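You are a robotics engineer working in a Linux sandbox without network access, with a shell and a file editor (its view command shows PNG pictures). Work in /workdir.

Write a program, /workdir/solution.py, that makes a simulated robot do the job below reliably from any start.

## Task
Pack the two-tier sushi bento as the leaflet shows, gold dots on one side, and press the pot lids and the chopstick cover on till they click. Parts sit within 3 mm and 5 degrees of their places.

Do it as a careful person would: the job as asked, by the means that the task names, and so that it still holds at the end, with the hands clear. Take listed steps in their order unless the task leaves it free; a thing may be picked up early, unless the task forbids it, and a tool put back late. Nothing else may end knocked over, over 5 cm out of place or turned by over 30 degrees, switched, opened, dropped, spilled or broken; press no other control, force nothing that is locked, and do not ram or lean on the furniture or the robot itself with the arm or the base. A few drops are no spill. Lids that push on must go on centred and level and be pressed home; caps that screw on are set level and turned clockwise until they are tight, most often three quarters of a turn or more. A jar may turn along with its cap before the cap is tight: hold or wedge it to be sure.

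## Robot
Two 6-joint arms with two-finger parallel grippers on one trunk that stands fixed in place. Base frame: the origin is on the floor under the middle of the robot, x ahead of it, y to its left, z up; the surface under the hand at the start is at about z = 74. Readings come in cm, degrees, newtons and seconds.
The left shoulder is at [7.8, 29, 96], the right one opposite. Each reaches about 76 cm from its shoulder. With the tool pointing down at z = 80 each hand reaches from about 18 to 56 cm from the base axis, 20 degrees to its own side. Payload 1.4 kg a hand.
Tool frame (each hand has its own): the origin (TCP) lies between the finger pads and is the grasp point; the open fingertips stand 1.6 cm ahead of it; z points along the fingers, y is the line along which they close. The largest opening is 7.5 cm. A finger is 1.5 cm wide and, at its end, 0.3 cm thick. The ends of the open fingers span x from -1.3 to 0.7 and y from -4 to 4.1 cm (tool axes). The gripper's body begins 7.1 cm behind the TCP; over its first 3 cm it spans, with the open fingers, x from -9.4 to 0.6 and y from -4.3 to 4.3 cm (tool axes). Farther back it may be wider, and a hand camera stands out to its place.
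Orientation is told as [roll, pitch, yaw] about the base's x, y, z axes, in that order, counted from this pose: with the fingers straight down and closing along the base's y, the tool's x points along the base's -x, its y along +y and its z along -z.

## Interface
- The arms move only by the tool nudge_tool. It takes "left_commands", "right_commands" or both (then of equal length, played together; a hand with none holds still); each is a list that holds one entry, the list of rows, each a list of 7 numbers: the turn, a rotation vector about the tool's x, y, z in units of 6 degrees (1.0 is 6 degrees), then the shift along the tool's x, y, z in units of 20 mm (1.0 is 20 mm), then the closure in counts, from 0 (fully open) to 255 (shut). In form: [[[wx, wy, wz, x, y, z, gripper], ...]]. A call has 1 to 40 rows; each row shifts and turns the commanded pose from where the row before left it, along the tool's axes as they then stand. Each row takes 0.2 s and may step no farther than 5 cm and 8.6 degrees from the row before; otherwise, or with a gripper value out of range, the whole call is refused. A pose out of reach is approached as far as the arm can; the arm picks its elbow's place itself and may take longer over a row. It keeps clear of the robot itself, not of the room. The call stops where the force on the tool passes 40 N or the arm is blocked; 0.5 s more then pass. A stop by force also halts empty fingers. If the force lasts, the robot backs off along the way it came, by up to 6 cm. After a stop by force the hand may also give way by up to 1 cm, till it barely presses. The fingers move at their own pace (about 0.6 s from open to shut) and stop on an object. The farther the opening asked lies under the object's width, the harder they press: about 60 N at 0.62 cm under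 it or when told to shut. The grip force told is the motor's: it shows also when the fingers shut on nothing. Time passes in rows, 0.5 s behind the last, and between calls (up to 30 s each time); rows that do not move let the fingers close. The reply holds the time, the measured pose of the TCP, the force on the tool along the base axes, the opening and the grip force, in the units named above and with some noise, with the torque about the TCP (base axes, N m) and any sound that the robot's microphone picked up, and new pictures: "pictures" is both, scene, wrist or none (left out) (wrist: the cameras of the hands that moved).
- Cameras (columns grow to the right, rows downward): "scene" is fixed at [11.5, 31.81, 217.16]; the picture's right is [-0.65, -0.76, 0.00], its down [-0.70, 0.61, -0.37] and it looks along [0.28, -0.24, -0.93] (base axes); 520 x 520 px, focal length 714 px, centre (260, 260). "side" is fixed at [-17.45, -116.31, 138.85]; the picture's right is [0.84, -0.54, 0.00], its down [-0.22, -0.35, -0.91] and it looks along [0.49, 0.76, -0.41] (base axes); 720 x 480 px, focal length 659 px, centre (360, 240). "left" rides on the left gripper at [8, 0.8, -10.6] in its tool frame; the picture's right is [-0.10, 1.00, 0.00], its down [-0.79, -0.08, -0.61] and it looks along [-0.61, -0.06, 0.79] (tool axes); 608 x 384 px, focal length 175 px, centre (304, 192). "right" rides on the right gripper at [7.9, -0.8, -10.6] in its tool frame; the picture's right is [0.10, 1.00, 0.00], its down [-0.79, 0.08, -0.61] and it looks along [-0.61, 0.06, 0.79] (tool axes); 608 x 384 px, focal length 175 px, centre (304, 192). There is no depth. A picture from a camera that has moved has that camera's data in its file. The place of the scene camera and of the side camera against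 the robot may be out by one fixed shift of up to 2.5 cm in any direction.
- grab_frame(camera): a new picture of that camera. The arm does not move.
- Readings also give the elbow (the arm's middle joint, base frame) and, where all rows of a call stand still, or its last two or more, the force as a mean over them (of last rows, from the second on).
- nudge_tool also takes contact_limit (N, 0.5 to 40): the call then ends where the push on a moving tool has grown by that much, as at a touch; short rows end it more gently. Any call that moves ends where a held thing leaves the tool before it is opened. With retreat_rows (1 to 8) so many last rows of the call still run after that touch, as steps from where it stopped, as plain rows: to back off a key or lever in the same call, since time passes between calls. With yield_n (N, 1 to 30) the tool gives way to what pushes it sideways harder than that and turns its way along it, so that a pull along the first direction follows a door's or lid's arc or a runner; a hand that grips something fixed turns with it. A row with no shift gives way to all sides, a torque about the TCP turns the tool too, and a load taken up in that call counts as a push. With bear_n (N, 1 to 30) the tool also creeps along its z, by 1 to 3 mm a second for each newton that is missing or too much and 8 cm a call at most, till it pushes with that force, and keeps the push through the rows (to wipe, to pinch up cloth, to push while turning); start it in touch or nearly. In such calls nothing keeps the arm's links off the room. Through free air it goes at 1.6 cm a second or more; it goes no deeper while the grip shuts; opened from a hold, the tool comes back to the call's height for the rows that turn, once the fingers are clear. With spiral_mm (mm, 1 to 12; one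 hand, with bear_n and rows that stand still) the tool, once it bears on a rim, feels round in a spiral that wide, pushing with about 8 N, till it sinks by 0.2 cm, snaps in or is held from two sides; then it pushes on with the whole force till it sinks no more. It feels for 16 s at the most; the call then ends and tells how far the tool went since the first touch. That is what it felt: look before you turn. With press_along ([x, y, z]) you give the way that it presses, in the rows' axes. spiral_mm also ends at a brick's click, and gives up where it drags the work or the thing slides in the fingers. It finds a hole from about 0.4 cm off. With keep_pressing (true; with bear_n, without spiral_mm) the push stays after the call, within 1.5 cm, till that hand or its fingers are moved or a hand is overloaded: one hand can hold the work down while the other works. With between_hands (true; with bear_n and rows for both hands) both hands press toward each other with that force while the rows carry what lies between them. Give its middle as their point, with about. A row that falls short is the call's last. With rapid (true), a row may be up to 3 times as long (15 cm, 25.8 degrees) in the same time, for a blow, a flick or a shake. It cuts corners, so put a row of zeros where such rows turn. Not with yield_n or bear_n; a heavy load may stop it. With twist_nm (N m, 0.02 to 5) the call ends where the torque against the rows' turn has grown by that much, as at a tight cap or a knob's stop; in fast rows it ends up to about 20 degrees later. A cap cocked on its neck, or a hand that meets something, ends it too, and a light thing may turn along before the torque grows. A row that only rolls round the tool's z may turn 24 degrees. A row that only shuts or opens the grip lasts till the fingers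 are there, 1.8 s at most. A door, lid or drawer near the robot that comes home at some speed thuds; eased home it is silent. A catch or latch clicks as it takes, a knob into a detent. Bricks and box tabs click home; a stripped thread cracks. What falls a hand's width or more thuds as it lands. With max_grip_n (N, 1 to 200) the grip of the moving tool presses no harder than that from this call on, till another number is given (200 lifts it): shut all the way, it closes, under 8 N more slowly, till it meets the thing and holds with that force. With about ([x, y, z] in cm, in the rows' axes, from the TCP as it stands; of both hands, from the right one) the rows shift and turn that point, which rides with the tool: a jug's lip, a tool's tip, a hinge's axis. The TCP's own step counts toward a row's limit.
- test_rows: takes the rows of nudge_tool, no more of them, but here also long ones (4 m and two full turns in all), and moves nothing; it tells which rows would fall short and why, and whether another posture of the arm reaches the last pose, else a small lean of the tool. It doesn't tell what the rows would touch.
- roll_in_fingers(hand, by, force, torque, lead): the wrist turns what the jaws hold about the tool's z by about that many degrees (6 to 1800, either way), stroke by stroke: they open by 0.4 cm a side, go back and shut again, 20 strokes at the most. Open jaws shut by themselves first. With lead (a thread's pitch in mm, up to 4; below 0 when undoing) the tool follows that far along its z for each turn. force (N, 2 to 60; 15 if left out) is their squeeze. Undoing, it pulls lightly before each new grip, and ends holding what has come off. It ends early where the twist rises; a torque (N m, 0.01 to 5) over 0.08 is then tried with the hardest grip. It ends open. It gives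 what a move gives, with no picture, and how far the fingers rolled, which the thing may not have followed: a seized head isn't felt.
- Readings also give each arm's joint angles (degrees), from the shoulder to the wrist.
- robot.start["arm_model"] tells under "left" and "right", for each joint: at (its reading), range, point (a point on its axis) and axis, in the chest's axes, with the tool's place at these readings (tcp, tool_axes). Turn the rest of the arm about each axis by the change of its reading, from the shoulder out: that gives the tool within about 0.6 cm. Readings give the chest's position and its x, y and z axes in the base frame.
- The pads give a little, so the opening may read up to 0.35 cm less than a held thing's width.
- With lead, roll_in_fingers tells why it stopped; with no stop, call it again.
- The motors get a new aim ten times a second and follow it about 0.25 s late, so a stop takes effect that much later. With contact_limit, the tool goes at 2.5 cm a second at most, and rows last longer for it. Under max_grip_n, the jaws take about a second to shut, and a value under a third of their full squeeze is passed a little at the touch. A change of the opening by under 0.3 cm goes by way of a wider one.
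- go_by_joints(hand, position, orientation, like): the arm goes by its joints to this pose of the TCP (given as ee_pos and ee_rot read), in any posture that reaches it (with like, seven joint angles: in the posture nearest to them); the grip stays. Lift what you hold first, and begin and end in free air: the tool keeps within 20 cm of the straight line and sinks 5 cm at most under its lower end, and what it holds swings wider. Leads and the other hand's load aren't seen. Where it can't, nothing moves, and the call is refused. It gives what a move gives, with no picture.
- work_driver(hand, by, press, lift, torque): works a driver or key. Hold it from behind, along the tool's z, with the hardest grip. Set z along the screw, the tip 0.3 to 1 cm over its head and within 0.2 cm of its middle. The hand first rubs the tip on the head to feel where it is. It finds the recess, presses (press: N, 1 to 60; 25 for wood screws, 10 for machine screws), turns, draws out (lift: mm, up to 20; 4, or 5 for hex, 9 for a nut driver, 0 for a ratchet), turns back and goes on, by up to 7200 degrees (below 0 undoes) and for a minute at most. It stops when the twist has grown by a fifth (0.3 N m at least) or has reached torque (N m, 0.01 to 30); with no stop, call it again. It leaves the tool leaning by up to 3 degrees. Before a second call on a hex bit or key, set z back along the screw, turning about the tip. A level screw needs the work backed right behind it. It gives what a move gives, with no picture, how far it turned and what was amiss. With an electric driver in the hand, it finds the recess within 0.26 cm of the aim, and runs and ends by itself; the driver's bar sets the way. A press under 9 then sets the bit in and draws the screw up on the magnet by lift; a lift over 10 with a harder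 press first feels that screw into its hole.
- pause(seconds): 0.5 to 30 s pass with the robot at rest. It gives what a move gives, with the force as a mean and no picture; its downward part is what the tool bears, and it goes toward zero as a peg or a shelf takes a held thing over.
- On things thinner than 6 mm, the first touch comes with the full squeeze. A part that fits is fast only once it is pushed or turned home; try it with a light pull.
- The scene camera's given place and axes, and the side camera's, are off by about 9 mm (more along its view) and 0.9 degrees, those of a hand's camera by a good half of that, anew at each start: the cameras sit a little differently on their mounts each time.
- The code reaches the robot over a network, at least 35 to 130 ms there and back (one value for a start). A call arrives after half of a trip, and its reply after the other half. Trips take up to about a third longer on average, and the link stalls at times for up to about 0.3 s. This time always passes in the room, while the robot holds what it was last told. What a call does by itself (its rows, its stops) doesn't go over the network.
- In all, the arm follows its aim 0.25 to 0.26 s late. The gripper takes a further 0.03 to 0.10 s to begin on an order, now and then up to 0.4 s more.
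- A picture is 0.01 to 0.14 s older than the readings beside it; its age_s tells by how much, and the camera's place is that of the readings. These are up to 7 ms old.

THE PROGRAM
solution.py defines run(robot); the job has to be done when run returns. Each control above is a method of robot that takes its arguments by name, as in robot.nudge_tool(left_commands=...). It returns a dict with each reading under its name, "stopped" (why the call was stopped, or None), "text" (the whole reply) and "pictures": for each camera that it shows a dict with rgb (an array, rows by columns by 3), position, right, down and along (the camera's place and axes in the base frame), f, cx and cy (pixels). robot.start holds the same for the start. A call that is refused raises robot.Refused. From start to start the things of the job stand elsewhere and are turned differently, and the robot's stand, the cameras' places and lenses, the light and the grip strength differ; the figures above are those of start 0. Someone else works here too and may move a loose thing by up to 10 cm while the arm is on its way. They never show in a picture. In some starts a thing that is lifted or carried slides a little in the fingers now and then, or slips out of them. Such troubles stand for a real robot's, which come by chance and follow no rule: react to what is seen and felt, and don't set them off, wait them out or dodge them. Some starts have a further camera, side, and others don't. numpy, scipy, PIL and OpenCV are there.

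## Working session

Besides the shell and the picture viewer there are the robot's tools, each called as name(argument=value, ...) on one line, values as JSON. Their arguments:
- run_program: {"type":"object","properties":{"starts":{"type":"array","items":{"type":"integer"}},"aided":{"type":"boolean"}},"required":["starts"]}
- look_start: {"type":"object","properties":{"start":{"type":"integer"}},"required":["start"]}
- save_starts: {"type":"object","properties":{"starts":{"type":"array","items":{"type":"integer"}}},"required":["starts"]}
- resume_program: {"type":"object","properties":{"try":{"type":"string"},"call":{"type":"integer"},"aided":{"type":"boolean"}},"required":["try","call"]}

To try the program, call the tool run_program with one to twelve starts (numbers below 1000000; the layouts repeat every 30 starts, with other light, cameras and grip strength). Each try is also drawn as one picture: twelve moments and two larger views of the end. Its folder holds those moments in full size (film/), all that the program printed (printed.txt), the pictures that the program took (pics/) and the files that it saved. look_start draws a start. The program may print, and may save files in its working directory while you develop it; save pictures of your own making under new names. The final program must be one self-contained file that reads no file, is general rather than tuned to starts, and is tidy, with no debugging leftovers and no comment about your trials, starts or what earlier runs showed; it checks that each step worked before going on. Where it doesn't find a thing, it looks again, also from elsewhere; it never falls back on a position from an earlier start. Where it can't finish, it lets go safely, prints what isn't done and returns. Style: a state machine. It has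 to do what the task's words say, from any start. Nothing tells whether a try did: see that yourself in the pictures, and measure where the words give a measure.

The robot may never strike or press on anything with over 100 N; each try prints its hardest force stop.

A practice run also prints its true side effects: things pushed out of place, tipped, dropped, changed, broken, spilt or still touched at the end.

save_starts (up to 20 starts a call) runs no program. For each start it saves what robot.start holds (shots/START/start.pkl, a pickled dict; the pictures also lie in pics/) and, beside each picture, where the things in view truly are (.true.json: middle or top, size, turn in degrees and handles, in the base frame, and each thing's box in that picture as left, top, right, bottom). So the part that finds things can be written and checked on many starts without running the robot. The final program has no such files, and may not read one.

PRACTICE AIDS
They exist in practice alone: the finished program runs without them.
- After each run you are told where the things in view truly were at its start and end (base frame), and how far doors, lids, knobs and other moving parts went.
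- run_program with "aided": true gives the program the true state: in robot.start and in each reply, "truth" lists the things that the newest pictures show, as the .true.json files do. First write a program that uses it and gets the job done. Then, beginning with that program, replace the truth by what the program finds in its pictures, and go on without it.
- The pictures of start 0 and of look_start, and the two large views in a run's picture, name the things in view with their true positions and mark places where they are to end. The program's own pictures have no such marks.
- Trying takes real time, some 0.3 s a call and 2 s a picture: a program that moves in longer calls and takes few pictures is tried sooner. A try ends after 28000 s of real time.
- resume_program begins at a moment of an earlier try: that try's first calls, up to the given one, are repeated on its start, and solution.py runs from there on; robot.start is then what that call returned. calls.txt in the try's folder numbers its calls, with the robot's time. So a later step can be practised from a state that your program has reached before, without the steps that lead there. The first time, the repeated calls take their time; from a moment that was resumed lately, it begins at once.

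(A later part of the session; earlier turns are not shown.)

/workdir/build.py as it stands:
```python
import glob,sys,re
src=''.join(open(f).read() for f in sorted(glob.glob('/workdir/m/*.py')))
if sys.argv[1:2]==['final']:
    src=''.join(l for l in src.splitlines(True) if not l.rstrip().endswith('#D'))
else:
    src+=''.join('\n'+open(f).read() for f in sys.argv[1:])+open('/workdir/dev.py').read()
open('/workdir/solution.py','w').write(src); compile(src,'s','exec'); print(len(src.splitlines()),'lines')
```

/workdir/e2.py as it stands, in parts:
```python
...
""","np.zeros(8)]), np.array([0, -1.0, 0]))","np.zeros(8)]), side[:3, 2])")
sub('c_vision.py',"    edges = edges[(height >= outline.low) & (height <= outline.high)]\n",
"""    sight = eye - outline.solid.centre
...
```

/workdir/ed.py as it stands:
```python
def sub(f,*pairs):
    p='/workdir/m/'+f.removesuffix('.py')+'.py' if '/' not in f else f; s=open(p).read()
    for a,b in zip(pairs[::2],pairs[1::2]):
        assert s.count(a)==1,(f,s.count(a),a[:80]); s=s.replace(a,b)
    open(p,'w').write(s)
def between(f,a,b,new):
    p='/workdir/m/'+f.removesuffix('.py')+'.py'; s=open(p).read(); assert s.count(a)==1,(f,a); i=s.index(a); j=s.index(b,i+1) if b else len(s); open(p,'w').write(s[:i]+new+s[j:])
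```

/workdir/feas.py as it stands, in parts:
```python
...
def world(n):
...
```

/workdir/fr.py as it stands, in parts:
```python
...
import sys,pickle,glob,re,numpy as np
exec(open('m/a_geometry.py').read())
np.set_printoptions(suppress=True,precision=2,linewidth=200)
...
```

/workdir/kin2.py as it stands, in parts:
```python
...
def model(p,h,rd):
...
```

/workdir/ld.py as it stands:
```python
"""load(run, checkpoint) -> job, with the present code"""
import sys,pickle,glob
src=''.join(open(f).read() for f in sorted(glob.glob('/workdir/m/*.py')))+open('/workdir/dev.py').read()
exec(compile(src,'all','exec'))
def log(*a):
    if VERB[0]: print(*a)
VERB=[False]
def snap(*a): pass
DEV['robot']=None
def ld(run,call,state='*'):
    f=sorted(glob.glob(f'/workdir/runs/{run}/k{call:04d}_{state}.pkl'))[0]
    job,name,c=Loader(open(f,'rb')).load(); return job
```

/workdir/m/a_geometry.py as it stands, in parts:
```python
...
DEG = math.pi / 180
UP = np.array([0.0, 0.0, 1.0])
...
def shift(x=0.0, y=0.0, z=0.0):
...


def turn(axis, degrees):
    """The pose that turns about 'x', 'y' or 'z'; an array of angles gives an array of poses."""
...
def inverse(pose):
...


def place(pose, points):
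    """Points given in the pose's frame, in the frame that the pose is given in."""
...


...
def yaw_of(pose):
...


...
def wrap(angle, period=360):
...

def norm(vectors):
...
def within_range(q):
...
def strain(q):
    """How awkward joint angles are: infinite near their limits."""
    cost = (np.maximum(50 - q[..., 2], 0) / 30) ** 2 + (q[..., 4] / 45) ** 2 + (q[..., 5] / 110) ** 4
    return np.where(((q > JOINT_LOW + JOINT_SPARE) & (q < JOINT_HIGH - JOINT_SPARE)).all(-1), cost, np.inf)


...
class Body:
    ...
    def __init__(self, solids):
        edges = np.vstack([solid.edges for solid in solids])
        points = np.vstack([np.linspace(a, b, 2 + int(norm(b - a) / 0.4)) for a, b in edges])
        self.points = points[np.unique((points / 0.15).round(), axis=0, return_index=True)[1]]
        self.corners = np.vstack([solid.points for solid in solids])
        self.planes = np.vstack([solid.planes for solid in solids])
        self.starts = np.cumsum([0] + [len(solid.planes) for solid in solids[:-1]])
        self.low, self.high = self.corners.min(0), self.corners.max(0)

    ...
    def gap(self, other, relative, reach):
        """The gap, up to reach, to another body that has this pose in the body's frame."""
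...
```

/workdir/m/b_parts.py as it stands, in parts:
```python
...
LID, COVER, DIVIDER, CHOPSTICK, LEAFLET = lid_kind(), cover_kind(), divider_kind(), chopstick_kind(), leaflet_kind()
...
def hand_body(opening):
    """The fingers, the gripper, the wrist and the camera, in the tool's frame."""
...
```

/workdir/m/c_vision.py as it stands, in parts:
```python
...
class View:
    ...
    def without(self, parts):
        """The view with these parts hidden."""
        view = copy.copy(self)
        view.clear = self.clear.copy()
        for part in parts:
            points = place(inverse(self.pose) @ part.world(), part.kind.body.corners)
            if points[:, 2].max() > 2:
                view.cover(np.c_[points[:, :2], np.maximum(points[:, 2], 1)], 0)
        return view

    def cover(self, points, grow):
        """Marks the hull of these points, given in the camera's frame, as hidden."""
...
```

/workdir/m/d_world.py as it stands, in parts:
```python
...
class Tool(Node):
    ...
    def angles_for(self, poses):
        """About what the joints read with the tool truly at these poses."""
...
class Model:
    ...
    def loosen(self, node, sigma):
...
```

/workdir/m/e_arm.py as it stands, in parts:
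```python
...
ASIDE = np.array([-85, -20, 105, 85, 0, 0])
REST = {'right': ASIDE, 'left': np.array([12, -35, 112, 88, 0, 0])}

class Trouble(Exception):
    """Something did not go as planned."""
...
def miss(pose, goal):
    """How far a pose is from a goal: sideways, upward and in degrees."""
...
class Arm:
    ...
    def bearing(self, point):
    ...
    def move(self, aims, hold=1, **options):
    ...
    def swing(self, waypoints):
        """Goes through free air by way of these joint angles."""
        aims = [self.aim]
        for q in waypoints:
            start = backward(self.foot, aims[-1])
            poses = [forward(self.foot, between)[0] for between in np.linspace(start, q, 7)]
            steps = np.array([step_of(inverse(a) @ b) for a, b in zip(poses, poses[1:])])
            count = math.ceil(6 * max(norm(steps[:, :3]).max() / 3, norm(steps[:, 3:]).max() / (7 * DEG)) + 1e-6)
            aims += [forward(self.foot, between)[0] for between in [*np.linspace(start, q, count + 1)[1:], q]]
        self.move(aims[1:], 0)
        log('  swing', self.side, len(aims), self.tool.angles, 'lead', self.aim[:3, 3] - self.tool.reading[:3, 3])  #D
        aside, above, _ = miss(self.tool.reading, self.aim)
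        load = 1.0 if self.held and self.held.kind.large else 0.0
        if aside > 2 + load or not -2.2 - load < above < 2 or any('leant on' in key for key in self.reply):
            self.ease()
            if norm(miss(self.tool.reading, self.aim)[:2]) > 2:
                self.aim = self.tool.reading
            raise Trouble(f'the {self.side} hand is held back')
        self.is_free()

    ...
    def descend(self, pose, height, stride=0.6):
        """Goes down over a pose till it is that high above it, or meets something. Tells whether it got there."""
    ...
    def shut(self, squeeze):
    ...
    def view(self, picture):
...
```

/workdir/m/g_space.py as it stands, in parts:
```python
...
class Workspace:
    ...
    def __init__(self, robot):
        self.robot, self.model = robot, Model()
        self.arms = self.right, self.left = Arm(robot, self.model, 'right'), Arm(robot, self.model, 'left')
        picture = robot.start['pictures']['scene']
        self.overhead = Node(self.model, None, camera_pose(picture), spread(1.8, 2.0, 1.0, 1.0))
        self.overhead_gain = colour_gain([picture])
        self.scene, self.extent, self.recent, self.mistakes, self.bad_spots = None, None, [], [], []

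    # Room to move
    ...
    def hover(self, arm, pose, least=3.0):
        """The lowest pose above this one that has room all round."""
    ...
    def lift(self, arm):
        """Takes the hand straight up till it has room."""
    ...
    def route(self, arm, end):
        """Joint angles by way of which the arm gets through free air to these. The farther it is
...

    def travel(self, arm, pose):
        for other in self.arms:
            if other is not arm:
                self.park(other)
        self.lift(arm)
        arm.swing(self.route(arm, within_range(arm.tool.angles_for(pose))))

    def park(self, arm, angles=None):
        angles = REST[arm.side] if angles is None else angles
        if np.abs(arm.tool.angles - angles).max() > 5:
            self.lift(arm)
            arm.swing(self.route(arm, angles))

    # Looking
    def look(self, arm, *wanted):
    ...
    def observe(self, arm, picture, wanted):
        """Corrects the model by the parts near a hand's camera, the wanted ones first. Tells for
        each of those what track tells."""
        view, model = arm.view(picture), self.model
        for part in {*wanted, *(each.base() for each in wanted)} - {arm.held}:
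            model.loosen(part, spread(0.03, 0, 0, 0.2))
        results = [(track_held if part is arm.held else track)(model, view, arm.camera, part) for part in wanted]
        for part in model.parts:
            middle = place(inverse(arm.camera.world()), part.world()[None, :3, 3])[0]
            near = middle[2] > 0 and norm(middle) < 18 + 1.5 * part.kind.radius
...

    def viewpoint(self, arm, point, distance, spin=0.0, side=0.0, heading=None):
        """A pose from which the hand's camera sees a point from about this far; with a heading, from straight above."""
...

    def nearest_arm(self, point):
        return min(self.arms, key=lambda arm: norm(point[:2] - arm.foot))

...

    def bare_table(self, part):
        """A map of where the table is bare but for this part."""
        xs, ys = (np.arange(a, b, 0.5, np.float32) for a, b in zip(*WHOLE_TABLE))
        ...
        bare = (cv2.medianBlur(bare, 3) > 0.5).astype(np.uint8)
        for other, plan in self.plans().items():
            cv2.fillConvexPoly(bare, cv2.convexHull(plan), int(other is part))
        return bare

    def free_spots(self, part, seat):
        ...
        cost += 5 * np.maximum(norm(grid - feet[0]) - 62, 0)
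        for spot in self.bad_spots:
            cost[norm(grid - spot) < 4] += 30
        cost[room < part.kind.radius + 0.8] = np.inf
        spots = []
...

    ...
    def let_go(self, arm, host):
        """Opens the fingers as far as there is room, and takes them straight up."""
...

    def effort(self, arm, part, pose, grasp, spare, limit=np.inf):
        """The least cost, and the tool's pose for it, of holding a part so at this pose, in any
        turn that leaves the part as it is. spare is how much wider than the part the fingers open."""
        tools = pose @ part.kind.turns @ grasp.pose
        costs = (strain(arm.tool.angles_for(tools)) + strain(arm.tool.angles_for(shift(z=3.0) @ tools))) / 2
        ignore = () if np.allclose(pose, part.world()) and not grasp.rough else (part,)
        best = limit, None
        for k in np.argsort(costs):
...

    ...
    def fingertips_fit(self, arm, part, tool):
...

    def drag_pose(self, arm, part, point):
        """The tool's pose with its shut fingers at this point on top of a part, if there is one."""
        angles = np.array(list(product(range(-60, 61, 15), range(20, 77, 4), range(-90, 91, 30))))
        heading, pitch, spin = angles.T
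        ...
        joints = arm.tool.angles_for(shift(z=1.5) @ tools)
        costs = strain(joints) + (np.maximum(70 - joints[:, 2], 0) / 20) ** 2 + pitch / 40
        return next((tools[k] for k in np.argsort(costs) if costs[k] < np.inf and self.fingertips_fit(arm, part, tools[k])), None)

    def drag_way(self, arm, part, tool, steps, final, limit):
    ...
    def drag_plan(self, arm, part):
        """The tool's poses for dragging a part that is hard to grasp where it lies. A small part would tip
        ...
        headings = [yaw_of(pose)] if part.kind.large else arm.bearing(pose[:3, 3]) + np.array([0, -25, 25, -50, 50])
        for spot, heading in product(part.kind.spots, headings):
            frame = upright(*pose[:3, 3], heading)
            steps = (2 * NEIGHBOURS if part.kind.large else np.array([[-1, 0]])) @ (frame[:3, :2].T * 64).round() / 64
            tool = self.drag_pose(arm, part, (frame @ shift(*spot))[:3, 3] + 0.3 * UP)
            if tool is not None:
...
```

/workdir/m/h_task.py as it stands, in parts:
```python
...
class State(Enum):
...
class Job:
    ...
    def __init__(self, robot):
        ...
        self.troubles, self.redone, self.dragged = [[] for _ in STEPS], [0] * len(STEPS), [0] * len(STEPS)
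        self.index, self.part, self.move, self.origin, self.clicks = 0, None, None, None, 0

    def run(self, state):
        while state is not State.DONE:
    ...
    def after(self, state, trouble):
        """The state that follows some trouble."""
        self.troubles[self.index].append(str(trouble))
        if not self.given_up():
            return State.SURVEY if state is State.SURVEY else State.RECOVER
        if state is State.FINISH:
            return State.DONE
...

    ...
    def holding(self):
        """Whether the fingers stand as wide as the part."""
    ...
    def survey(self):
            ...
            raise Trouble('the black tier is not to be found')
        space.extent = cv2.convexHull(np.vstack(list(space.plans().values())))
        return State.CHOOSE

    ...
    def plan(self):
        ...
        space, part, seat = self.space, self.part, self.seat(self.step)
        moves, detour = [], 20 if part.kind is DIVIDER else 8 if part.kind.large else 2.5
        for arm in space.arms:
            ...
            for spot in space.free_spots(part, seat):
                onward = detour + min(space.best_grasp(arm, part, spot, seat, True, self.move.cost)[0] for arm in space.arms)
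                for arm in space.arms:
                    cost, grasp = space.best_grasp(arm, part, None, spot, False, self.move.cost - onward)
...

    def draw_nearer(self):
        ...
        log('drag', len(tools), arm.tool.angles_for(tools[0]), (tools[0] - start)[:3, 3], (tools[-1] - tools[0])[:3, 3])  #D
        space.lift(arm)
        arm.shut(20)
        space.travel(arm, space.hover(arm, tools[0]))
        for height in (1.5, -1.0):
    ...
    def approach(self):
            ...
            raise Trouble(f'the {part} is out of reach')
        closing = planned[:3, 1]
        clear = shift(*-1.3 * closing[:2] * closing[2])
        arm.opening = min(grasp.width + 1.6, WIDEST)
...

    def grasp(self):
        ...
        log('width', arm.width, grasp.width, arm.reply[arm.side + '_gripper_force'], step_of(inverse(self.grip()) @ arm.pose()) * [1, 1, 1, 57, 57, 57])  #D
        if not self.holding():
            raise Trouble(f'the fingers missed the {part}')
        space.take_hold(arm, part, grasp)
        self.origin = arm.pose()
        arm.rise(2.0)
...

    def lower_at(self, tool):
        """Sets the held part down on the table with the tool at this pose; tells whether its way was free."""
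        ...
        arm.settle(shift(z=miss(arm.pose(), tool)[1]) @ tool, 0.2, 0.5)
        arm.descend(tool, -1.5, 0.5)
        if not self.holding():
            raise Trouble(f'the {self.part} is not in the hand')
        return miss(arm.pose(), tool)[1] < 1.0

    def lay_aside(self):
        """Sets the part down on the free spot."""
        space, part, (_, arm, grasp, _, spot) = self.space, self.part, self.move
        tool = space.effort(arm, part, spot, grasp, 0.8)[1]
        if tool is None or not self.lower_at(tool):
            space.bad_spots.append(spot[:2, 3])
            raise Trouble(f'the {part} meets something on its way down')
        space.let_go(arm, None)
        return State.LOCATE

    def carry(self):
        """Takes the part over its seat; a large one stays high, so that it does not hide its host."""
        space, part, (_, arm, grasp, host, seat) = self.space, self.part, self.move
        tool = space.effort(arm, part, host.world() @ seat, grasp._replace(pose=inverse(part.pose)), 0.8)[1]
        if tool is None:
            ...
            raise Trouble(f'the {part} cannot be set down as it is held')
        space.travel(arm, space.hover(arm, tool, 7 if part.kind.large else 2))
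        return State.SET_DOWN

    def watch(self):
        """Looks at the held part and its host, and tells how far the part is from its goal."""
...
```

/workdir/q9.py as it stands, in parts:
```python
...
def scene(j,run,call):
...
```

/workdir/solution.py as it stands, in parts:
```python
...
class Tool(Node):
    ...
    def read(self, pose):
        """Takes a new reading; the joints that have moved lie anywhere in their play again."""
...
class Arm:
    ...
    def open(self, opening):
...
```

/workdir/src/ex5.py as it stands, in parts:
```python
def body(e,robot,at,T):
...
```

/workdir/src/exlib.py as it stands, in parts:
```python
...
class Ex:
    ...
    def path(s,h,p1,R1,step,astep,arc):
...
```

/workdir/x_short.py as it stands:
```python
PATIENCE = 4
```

```bash
cd /workdir && cat > e4.py <<'E'
from ed import *
sub('e_arm', "'left': np.array([12, -35, 112, 88, 0, 0])}", "'left': np.array([0, -25, 65, 80, 0, 0])}",
    "        self.move(aims[1:], 0)\n", "        self.move(aims[1:], 2)\n")
sub('a_geometry', """    cost = (np.maximum(50 - q[..., 2], 0) / 30) ** 2 + (q[..., 4] / 45) ** 2 + (q[..., 5] / 110) ** 4
""", """    stretched = (np.maximum(50 - q[..., 2], 0) / 30) ** 2 + (np.maximum(23 - q[..., 2], 0) / 5) ** 2
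    cost = stretched + (q[..., 4] / 45) ** 2 + (q[..., 5] / 110) ** 4
""")
sub('g_space',
"""        self.scene, self.extent, self.recent, self.mistakes, self.bad_spots = None, None, [], [], []
""", """        self.scene, self.extent, self.racks, self.recent = None, None, [], []
        self.mistakes, self.bad_spots, self.bad_poses = [], [], []
""",
"""    def travel(self, arm, pose):
        for other in self.arms:
            if other is not arm:
                self.park(other)
        self.lift(arm)
        arm.swing(self.route(arm, within_range(arm.tool.angles_for(pose))))

    def park(self, arm, angles=None):
        angles = REST[arm.side] if angles is None else angles
        if np.abs(arm.tool.angles - angles).max() > 5:
            self.lift(arm)
            arm.swing(self.route(arm, angles))
""", """    def other(self, arm):
        return self.left if arm is self.right else self.right

    def go(self, arm, angles):
        self.lift(arm)
        arm.swing(self.route(arm, within_range(angles)))

    def travel(self, arm, pose):
        self.park(self.other(arm))
        self.go(arm, arm.tool.angles_for(pose))

    def park(self, arm, angles=None):
        angles = REST[arm.side] if angles is None else angles
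        if np.abs(arm.tool.angles - angles).max() > 5:
            self.go(arm, angles)
""",
"""        view, model = arm.view(picture), self.model
""", """        view, model, other = arm.view(picture), self.model, self.other(arm)
        for block in hand_body(round(other.width, 1)).blocks:
            view.hide(place(other.pose(), block.points), 2)
""",
"""    def nearest_arm(self, point):
""", """    def assist(self, arm):
        \"\"\"Brings the other hand to where its camera sees from the side what this one holds; gives that arm, if it got there.\"\"\"
        other, held = self.other(arm), arm.held.world()
        pose = self.viewpoint(other, held[:3, 3], 32, side=45 if other is self.right else -45, heading=wrap(yaw_of(held), 180))
        if pose is None:
            return None
        self.go(other, other.tool.angles_for(pose))
        self.model.loosen(arm.held, [0.4, 0, 0.3, 0, 2 * DEG, 0])
        return other

    def nearest_arm(self, point):
""",
"""    def bare_table(self, part):
""", """    def chart(self):
        \"\"\"Notes how far the table is known to go, and where the racks stand, which are of its colour.\"\"\"
        plans = self.plans()
        self.extent = cv2.convexHull(np.vstack(list(plans.values())))
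        racked = ([plan for part, plan in plans.items() if part.kind is kind] for kind in (DIVIDER, CHOPSTICK))
        self.racks = [cv2.convexHull(np.vstack(group)) for group in racked if group]

    def bare_table(self, part):
""",
"""        for other, plan in self.plans().items():
            cv2.fillConvexPoly(bare, cv2.convexHull(plan), int(other is part))
""", """        for rack in self.racks:
            cv2.fillConvexPoly(bare, rack, 0)
            cv2.polylines(bare, [rack], True, 0, 6)
        for other, plan in self.plans().items():
            cv2.fillConvexPoly(bare, cv2.convexHull(plan), int(other is part))
""",
"""    def effort(self, arm, part, pose, grasp, spare, limit=np.inf):
""", """    def distrust(self, arm, tools):
        \"\"\"An extra cost for those poses of a tool that are like ones that have given trouble.\"\"\"
        return sum(3.0 * (norm(tools[:, :3, 3] - pose[:3, 3]) < 2.5) * (np.abs(tools - pose)[:, :3, :3].max((1, 2)) < 0.3)
                   for side, pose in self.bad_poses if side == arm.side)

    def effort(self, arm, part, pose, grasp, spare, limit=np.inf):
""",
"""arm.tool.angles_for(shift(z=3.0) @ tools))) / 2
""", """arm.tool.angles_for(shift(z=3.0) @ tools))) / 2
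        costs += self.distrust(arm, tools)
""",
"""    def drag_pose(self, arm, part, point):
        \"\"\"The tool's pose with its shut fingers at this point on top of a part, if there is one.\"\"\"
""", """    def drag_pose(self, arm, part, point, spare):
        \"\"\"The tool's pose with its shut fingers at this point on top of a part, and with room to draw back so far.\"\"\"
""",
"""        costs = strain(joints) + (np.maximum(70 - joints[:, 2], 0) / 20) ** 2 + pitch / 40
        return next((tools[k] for k in np.argsort(costs) if costs[k] < np.inf and self.fingertips_fit(arm, part, tools[k])), None)
""", """        costs = strain(joints) + (np.maximum(70 - joints[:, 2], 0) / 20) ** 2 + pitch / 40 + self.distrust(arm, tools)
        back = shift(*turn('z', arm.bearing(point))[:3, 0] * -spare)
        for k in np.argsort(costs)[:np.isfinite(costs).sum()]:
            if self.fingertips_fit(arm, part, tools[k]) and self.fingertips_fit(arm, part, back @ tools[k]):
                return tools[k]
        return None
""",
"""        for spot, heading in product(part.kind.spots, headings):
""", """        for spare, spot, heading in product((4, 0) if part.kind.large else (1,), part.kind.spots, headings):
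""",
"(frame @ shift(*spot))[:3, 3] + 0.3 * UP)", "(frame @ shift(*spot))[:3, 3] + 0.3 * UP, spare)")
sub('a_geometry', "        self.points = points[np.unique(", "        self.blocks, self.points = solids, points[np.unique(")
sub('c_vision', """            points = place(inverse(self.pose) @ part.world(), part.kind.body.corners)
            if points[:, 2].max() > 2:
                view.cover(np.c_[points[:, :2], np.maximum(points[:, 2], 1)], 0)
        return view
""", """            view.hide(place(part.world(), part.kind.body.corners), 0)
        return view

    def hide(self, points, grow):
        \"\"\"Marks the hull of these points as hidden, as far as it lies before the camera.\"\"\"
        points = place(inverse(self.pose), points)
        if points[:, 2].max() > 2:
            self.cover(np.c_[points[:, :2], np.maximum(points[:, 2], 1)], grow)
""")
sub('h_task',
"""        space.extent = cv2.convexHull(np.vstack(list(space.plans().values())))
""", """        space.chart()
""",
"""        self.index, self.part, self.move, self.origin, self.clicks = 0, None, None, None, 0
""", """        self.index, self.part, self.move, self.origin, self.clicks = 0, None, None, None, 0
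        self.spots, self.target, self.helper = [], None, None
""",
"""        self.troubles[self.index].append(str(trouble))
""", """        self.troubles[self.index].append(str(trouble))
        if self.target and state in (State.DRAW_NEARER, State.APPROACH, State.GRASP):
            self.space.bad_poses.append(self.target)
""",
"""        moves, detour = [], 20""", """        self.spots, self.target = [], None
        moves, detour = [], 20""",
"""spot, seat, True, self.move.cost)[0] for arm in space.arms)
""", """spot, seat, True, self.move.cost + 5)[0] for arm in space.arms)
                self.spots += [spot] if np.isfinite(onward) else []
""",
"""        space.lift(arm)
        arm.shut(20)
""", """        self.target = arm.side, tools[0]
        space.lift(arm)
        arm.shut(20)
""",
"""        closing = planned[:3, 1]
""", """        self.target, closing = (arm.side, planned), planned[:3, 1]
""",
"""        \"\"\"Sets the part down on the free spot.\"\"\"
        space, part, (_, arm, grasp, _, spot) = self.space, self.part, self.move
        tool = space.effort(arm, part, spot, grasp, 0.8)[1]
        if tool is None or not self.lower_at(tool):
            space.bad_spots.append(spot[:2, 3])
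            raise Trouble(f'the {part} meets something on its way down')
        space.let_go(arm, None)
        return State.LOCATE
""", """        \"\"\"Sets the part down on the chosen spot or, if it meets something there, on another free one.\"\"\"
        space, part, (_, arm, grasp, _, chosen) = self.space, self.part, self.move
        for spot in [chosen] + self.spots:
            tool = space.effort(arm, part, spot, grasp, 0.8)[1]
            if tool is not None and all(math.dist(spot[:2, 3], bad) > 3 for bad in space.bad_spots):
                if self.lower_at(tool):
                    space.let_go(arm, None)
                    return State.LOCATE
                space.bad_spots.append(spot[:2, 3])
        raise Trouble(f'there is no room to set the {part} down')
""",
"""        space.travel(arm, space.hover(arm, tool, 7 if part.kind.large else 2))
        return State.SET_DOWN
""", """        space.travel(arm, space.hover(arm, tool, 7 if part.kind.large else 2))
        self.helper = space.assist(arm) if part.kind is DIVIDER else None
        return State.SET_DOWN
""",
"""        \"\"\"Takes the part over its seat; a large one stays high, so that it does not hide its host.\"\"\"
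""", """        \"\"\"Takes the part over its seat; a large one stays high, so that it does not hide its host.
        A divider shows only its edge to the hand that holds it, so the other hand comes to look.\"\"\"
""",
"""        if not self.holding():
            raise Trouble(f'the {self.part} is not in the hand')
        if seen[1] is False:
""", """        if self.helper:
            self.space.look(self.helper, self.move.host, self.part)
        if not self.holding():
            raise Trouble(f'the {self.part} is not in the hand')
        if seen[1] is False:
""",
"""        arm.descend(tool, -1.5, 0.5)
        if not self.holding():
            raise Trouble(f'the {self.part} is not in the hand')
        return miss(arm.pose(), tool)[1] < 1.0
""", """        arm.descend(tool, -1.5, 0.5)
        if not self.holding():
            raise Trouble(f'the {self.part} is not in the hand')
        return miss(arm.pose(), tool)[1] < 1.1
""")
sub('g_space', """        for spot in self.bad_spots:
            cost[norm(grid - spot) < 4] += 30
""", """        for spot in self.bad_spots:
            cost[norm(grid - spot) < 4] = np.inf
""")
E
python e4.py && python build.py x_short.py && cat > q13.py <<'E'
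from q9 import *
run,call='028_start9',1766
j=ld(run,call,'DRAW_NEARER'); scene(j,run,call); sp=j.space; sp.racks=[]; sp.bad_poses=[]; p=j.part; a=sp.nearest_arm(p.world()[:3,3])
t0=time.time(); T=sp.drag_plan(a,p); print(len(T),a.tool.angles_for(T[0]),((T[0]@shift(z=1.6))-p.world())[:3,3],[(t-T[0])[:2,3] for t in T],time.time()-t0)
for run in ('028_start16','028_start0','028_start17','028_start18','028_start6'):
  for f in sorted(glob.glob(f'runs/{run}/k*_SET_DOWN.pkl')):
    j=ld(run,int(os.path.basename(f)[1:5]),'SET_DOWN')
    if j.part.kind is DIVIDER:
        sp=j.space; arm=j.move.arm; o=sp.other(arm); held=arm.held.world()
        pose=sp.viewpoint(o, held[:3, 3], 32, side=45 if o is sp.right else -45, heading=wrap(yaw_of(held), 180))
        print(f,arm.side,None if pose is None else (o.tool.angles_for(pose),((pose@o.camera.pose)-held)[:3,3],hand_body(7.5).gap(hand_body(.3),inverse(pose)@arm.pose(),15)))
E
python q13.py
```

```text
2488 lines
13 [-23.33  78.27  33.08  45.55  58.9   -2.93] [-0.32 -8.39  2.1 ] [array([0., 0.]), array([-2.11, -1.9 ]), array([-2.21, -3.87]), array([-2.31, -5.83]), array([-2.41, -7.79]), array([-2.5 , -9.76]), array([ -2.6 , -11.72]), array([ -2.69, -13.68]), array([ -4.79, -15.57]), array([ -4.88, -17.53]), array([ -6.98, -19.41]), array([ -9.08, -21.28]), array([-11.09, -21.2 ])] 30.369431257247925
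runs/028_start16/k0076_SET_DOWN.pkl right (array([-28.19,  55.77,  29.23,  63.54, -38.85,  44.19]), array([-10.4,  22.3,  21.5]), np.float64(4.693687891774173))
runs/028_start16/k0158_SET_DOWN.pkl right (array([-20.34,  63.9 ,  14.56,  81.48, -45.44,  36.62]), array([-7.19, 22.62, 22.47]), np.float64(4.911776585018554))
runs/028_start16/k0313_SET_DOWN.pkl right (array([-20.45,  64.77,  14.27,  81.26, -45.58,  36.16]), array([-6.99, 22.68, 22.47]), np.float64(4.88751536018286))
runs/028_start16/k0443_SET_DOWN.pkl right (array([-20.53,  63.48,  16.84,  79.72, -45.5 ,  36.58]), array([-7.08, 22.65, 22.47]), np.float64(4.893943882855838))
runs/028_start16/k0563_SET_DOWN.pkl right (array([-22.15,  47.94,  44.79,  60.32, -41.8 ,  36.36]), array([-9.97, 22.51, 21.49]), np.float64(4.796490824826941))
runs/028_start16/k0687_SET_DOWN.pkl right (array([-22.21,  48.55,  43.46,  61.1 , -41.84,  36.31]), array([-9.92, 22.53, 21.49]), np.float64(4.8570557970944055))
runs/028_start0/k0073_SET_DOWN.pkl left (array([-12.65,  35.31,  65.38,  76.34,  49.49,  26.74]), array([-14.79, -24.95,  16.59]), np.float64(4.708388478523906))
runs/028_start0/k0189_SET_DOWN.pkl left (array([-3.02, 45.2 , 45.78, 87.4 , 46.12, 12.95]), array([-10.75, -24.7 ,  19.75]), np.float64(4.297938039248844))
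runs/028_start0/k1072_SET_DOWN.pkl right (array([-19.22,  44.37,  40.51,  70.78, -41.5 ,  25.34]), array([-11.24,  21.99,  21.53]), np.float64(4.957496440879439))
runs/028_start0/k1156_SET_DOWN.pkl right (array([-19.29,  44.39,  40.16,  71.36, -41.62,  24.94]), array([-11.09,  22.07,  21.53]), np.float64(4.923697751786133))
runs/028_start0/k1227_SET_DOWN.pkl right (array([-19.3 ,  44.  ,  41.03,  70.9 , -41.64,  24.89]), array([-11.07,  22.08,  21.53]), np.float64(4.983963096492488))
runs/028_start17/k0076_SET_DOWN.pkl right (array([-46.13,  52.94,  38.62,  44.87, -18.49,  38.97]), array([-14.47,  23.6 ,  16.53]), np.float64(5.792930548206265))
runs/028_start17/k0136_SET_DOWN.pkl right (array([-37.07,  64.14,  13.97,  68.92, -29.89,  36.23]), array([-10.57,  23.37,  19.55]), np.float64(4.587192158200175))
runs/028_start17/k0978_SET_DOWN.pkl right (array([-47.15,  53.41,  29.73,  53.56, -17.74,  40.06]), array([-14.68,  23.49,  16.61]), np.float64(5.44660882411949))
runs/028_start17/k1106_SET_DOWN.pkl right (array([-46.57,  56.03,  25.56,  55.27, -18.14,  39.64]), array([-14.68,  23.49,  16.61]), np.float64(5.131769491911382))
runs/028_start18/k0076_SET_DOWN.pkl right (array([-24.15,  44.3 ,  49.  ,  50.32, -36.64,  31.95]), array([-12.58,  22.48,  18.91]), np.float64(4.941996370065667))
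runs/028_start18/k0221_SET_DOWN.pkl right (array([-16.99,  39.5 ,  56.54,  52.66, -40.33,  23.74]), array([-12.44,  22.55,  18.9 ]), np.float64(4.439819522187472))
runs/028_start18/k1023_SET_DOWN.pkl right (array([-24.16,  47.05,  34.49,  62.87, -37.11,  31.32]), array([-12.41,  22.6 ,  18.89]), np.float64(4.386996996113691))
runs/028_start18/k1144_SET_DOWN.pkl right (array([-24.22,  45.42,  38.91,  59.97, -37.  ,  31.53]), array([-12.46,  22.57,  18.89]), np.float64(4.451922305469129))
runs/028_start6/k0083_SET_DOWN.pkl right (array([-26.26,  46.32,  49.14,  63.73, -42.96,  45.07]), array([-6.16, 22.56, 23.62]), np.float64(4.675176160196237))
runs/028_start6/k0179_SET_DOWN.pkl right (array([-19.44,  40.04,  59.63,  65.89, -44.55,  35.54]), array([-6.07, 22.59, 23.62]), np.float64(4.717019484299309))
runs/028_start6/k1048_SET_DOWN.pkl right (array([-25.95,  47.02,  38.55,  74.98, -43.58,  43.53]), array([-5.93, 22.7 , 23.63]), np.float64(4.722627174226769))
```

```bash
cd /workdir && ls && ls runs | tail -15 && wc -l m/*.py && python build.py x_short.py && python -c "import ast;ast.parse(open('solution.py').read())" && tail -30 solution.py
```

```text
acc.py
bak
build.py
cal.py
ck.py
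col1.py
col2.py
crop.py
dev.py
e1.py
e2.py
e3.py
e4.py
ed.py
f1.txt
f2.txt
f3.py
f4.py
f5.py
far.py
feas.py
feas2.py
fing.py
fit0.py
fit1.py
fit2.py
fr.py
hand1.py
hyst.py
jm.py
jm2.py
jm3.py
kin0.py
kin1.py
kin2.py
kin3.py
ld.py
leaf.py
leaf2.py
leaf3.py
leaf4.py
leaf5.py
leaf6.py
leaf7.py
leaf8.py
lg.py
lib.py
m
meas0.py
meas1.py
meas1b.py
meas2.py
meas3.py
meas4.py
meas5.py
meas6.py
one.py
pics
prof.py
q1.py
q10.py
q11.py
q12.py
q13.py
q14.py
q2.py
q3.py
q4.py
q5.py
q6.py
q7.py
q8.py
q9.py
rep.py
rp.py
rr.py
runs
sc1.py
shots
solution.py
src
st.py
start0
stiff.py
sv.py
t1.py
tl.py
util.py
v
x_cam.py
x_dither.py
x_drag.py
x_last.py
x_q.py
x_short.py
x_skip.py
027_start15
027_start21
027_start9
028_start0
028_start1
028_start11
028_start13
028_start15
028_start16
028_start17
028_start18
028_start2
028_start4
028_start6
028_start9
   245 m/a_geometry.py
   229 m/b_parts.py
   293 m/c_vision.py
   256 m/d_world.py
   210 m/e_arm.py
   156 m/f_sight.py
   502 m/g_space.py
   494 m/h_task.py
  2385 total
2488 lines
DEV['events'] = []; DEV['parts'] = []
def coded(o):
    if isinstance(o, Part): return ('P', [n for n in o.model.nodes if isinstance(n, Part)].index(o))
    if isinstance(o, Arm): return ('A', o.side)
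    if isinstance(o, Kind): return ('K', o.name)
    if isinstance(o, (Hit, Grasp)): return (type(o).__name__, tuple(o))
    if isinstance(o, dict): return ('pic' if 'rgb' in o else 'reply', o['call'])
    if isinstance(o, (list, tuple)): return ('L', [coded(x) for x in o])
    return ('V', o)
def recorded(name):
    f = getattr(Workspace, name)
    def g(s, *a):
        if name != 'drop' or sys._getframe(1).f_code.co_name != 'let_go': DEV['events'].append((DEV['calls'], name, [coded(x) for x in a]))
        return f(s, *a)
    setattr(Workspace, name, g)
for name in ('observe', 'learn', 'add', 'register', 'lose', 'take_hold', 'let_go', 'drop'): recorded(name)
_run = run
def run(robot):
    DEV['robot'] = rec = Recorder(robot)
    try:
        if 'RESUME' in globals():
            job, name, DEV['calls'] = Loader(open(RESUME, 'rb')).load()
            job.space.scene = View(dict(rgb=np.zeros((520, 520, 3)), f=700, cx=260, cy=260), 1, np.eye(4))
            job.run(State[name])
        else: _run(rec)
    except Exception:
        log(traceback.format_exc()); print('CRASH', traceback.format_exc()[-200:])
    finally:
        log('real time', time.time() - DEV['t0'], 'cpu', time.process_time())
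        if DEV['snap'] is True: pickle.dump(DEV['replies'], open('replies.pkl', 'wb')); pickle.dump(DEV['events'], open('events.pkl', 'wb'))
```

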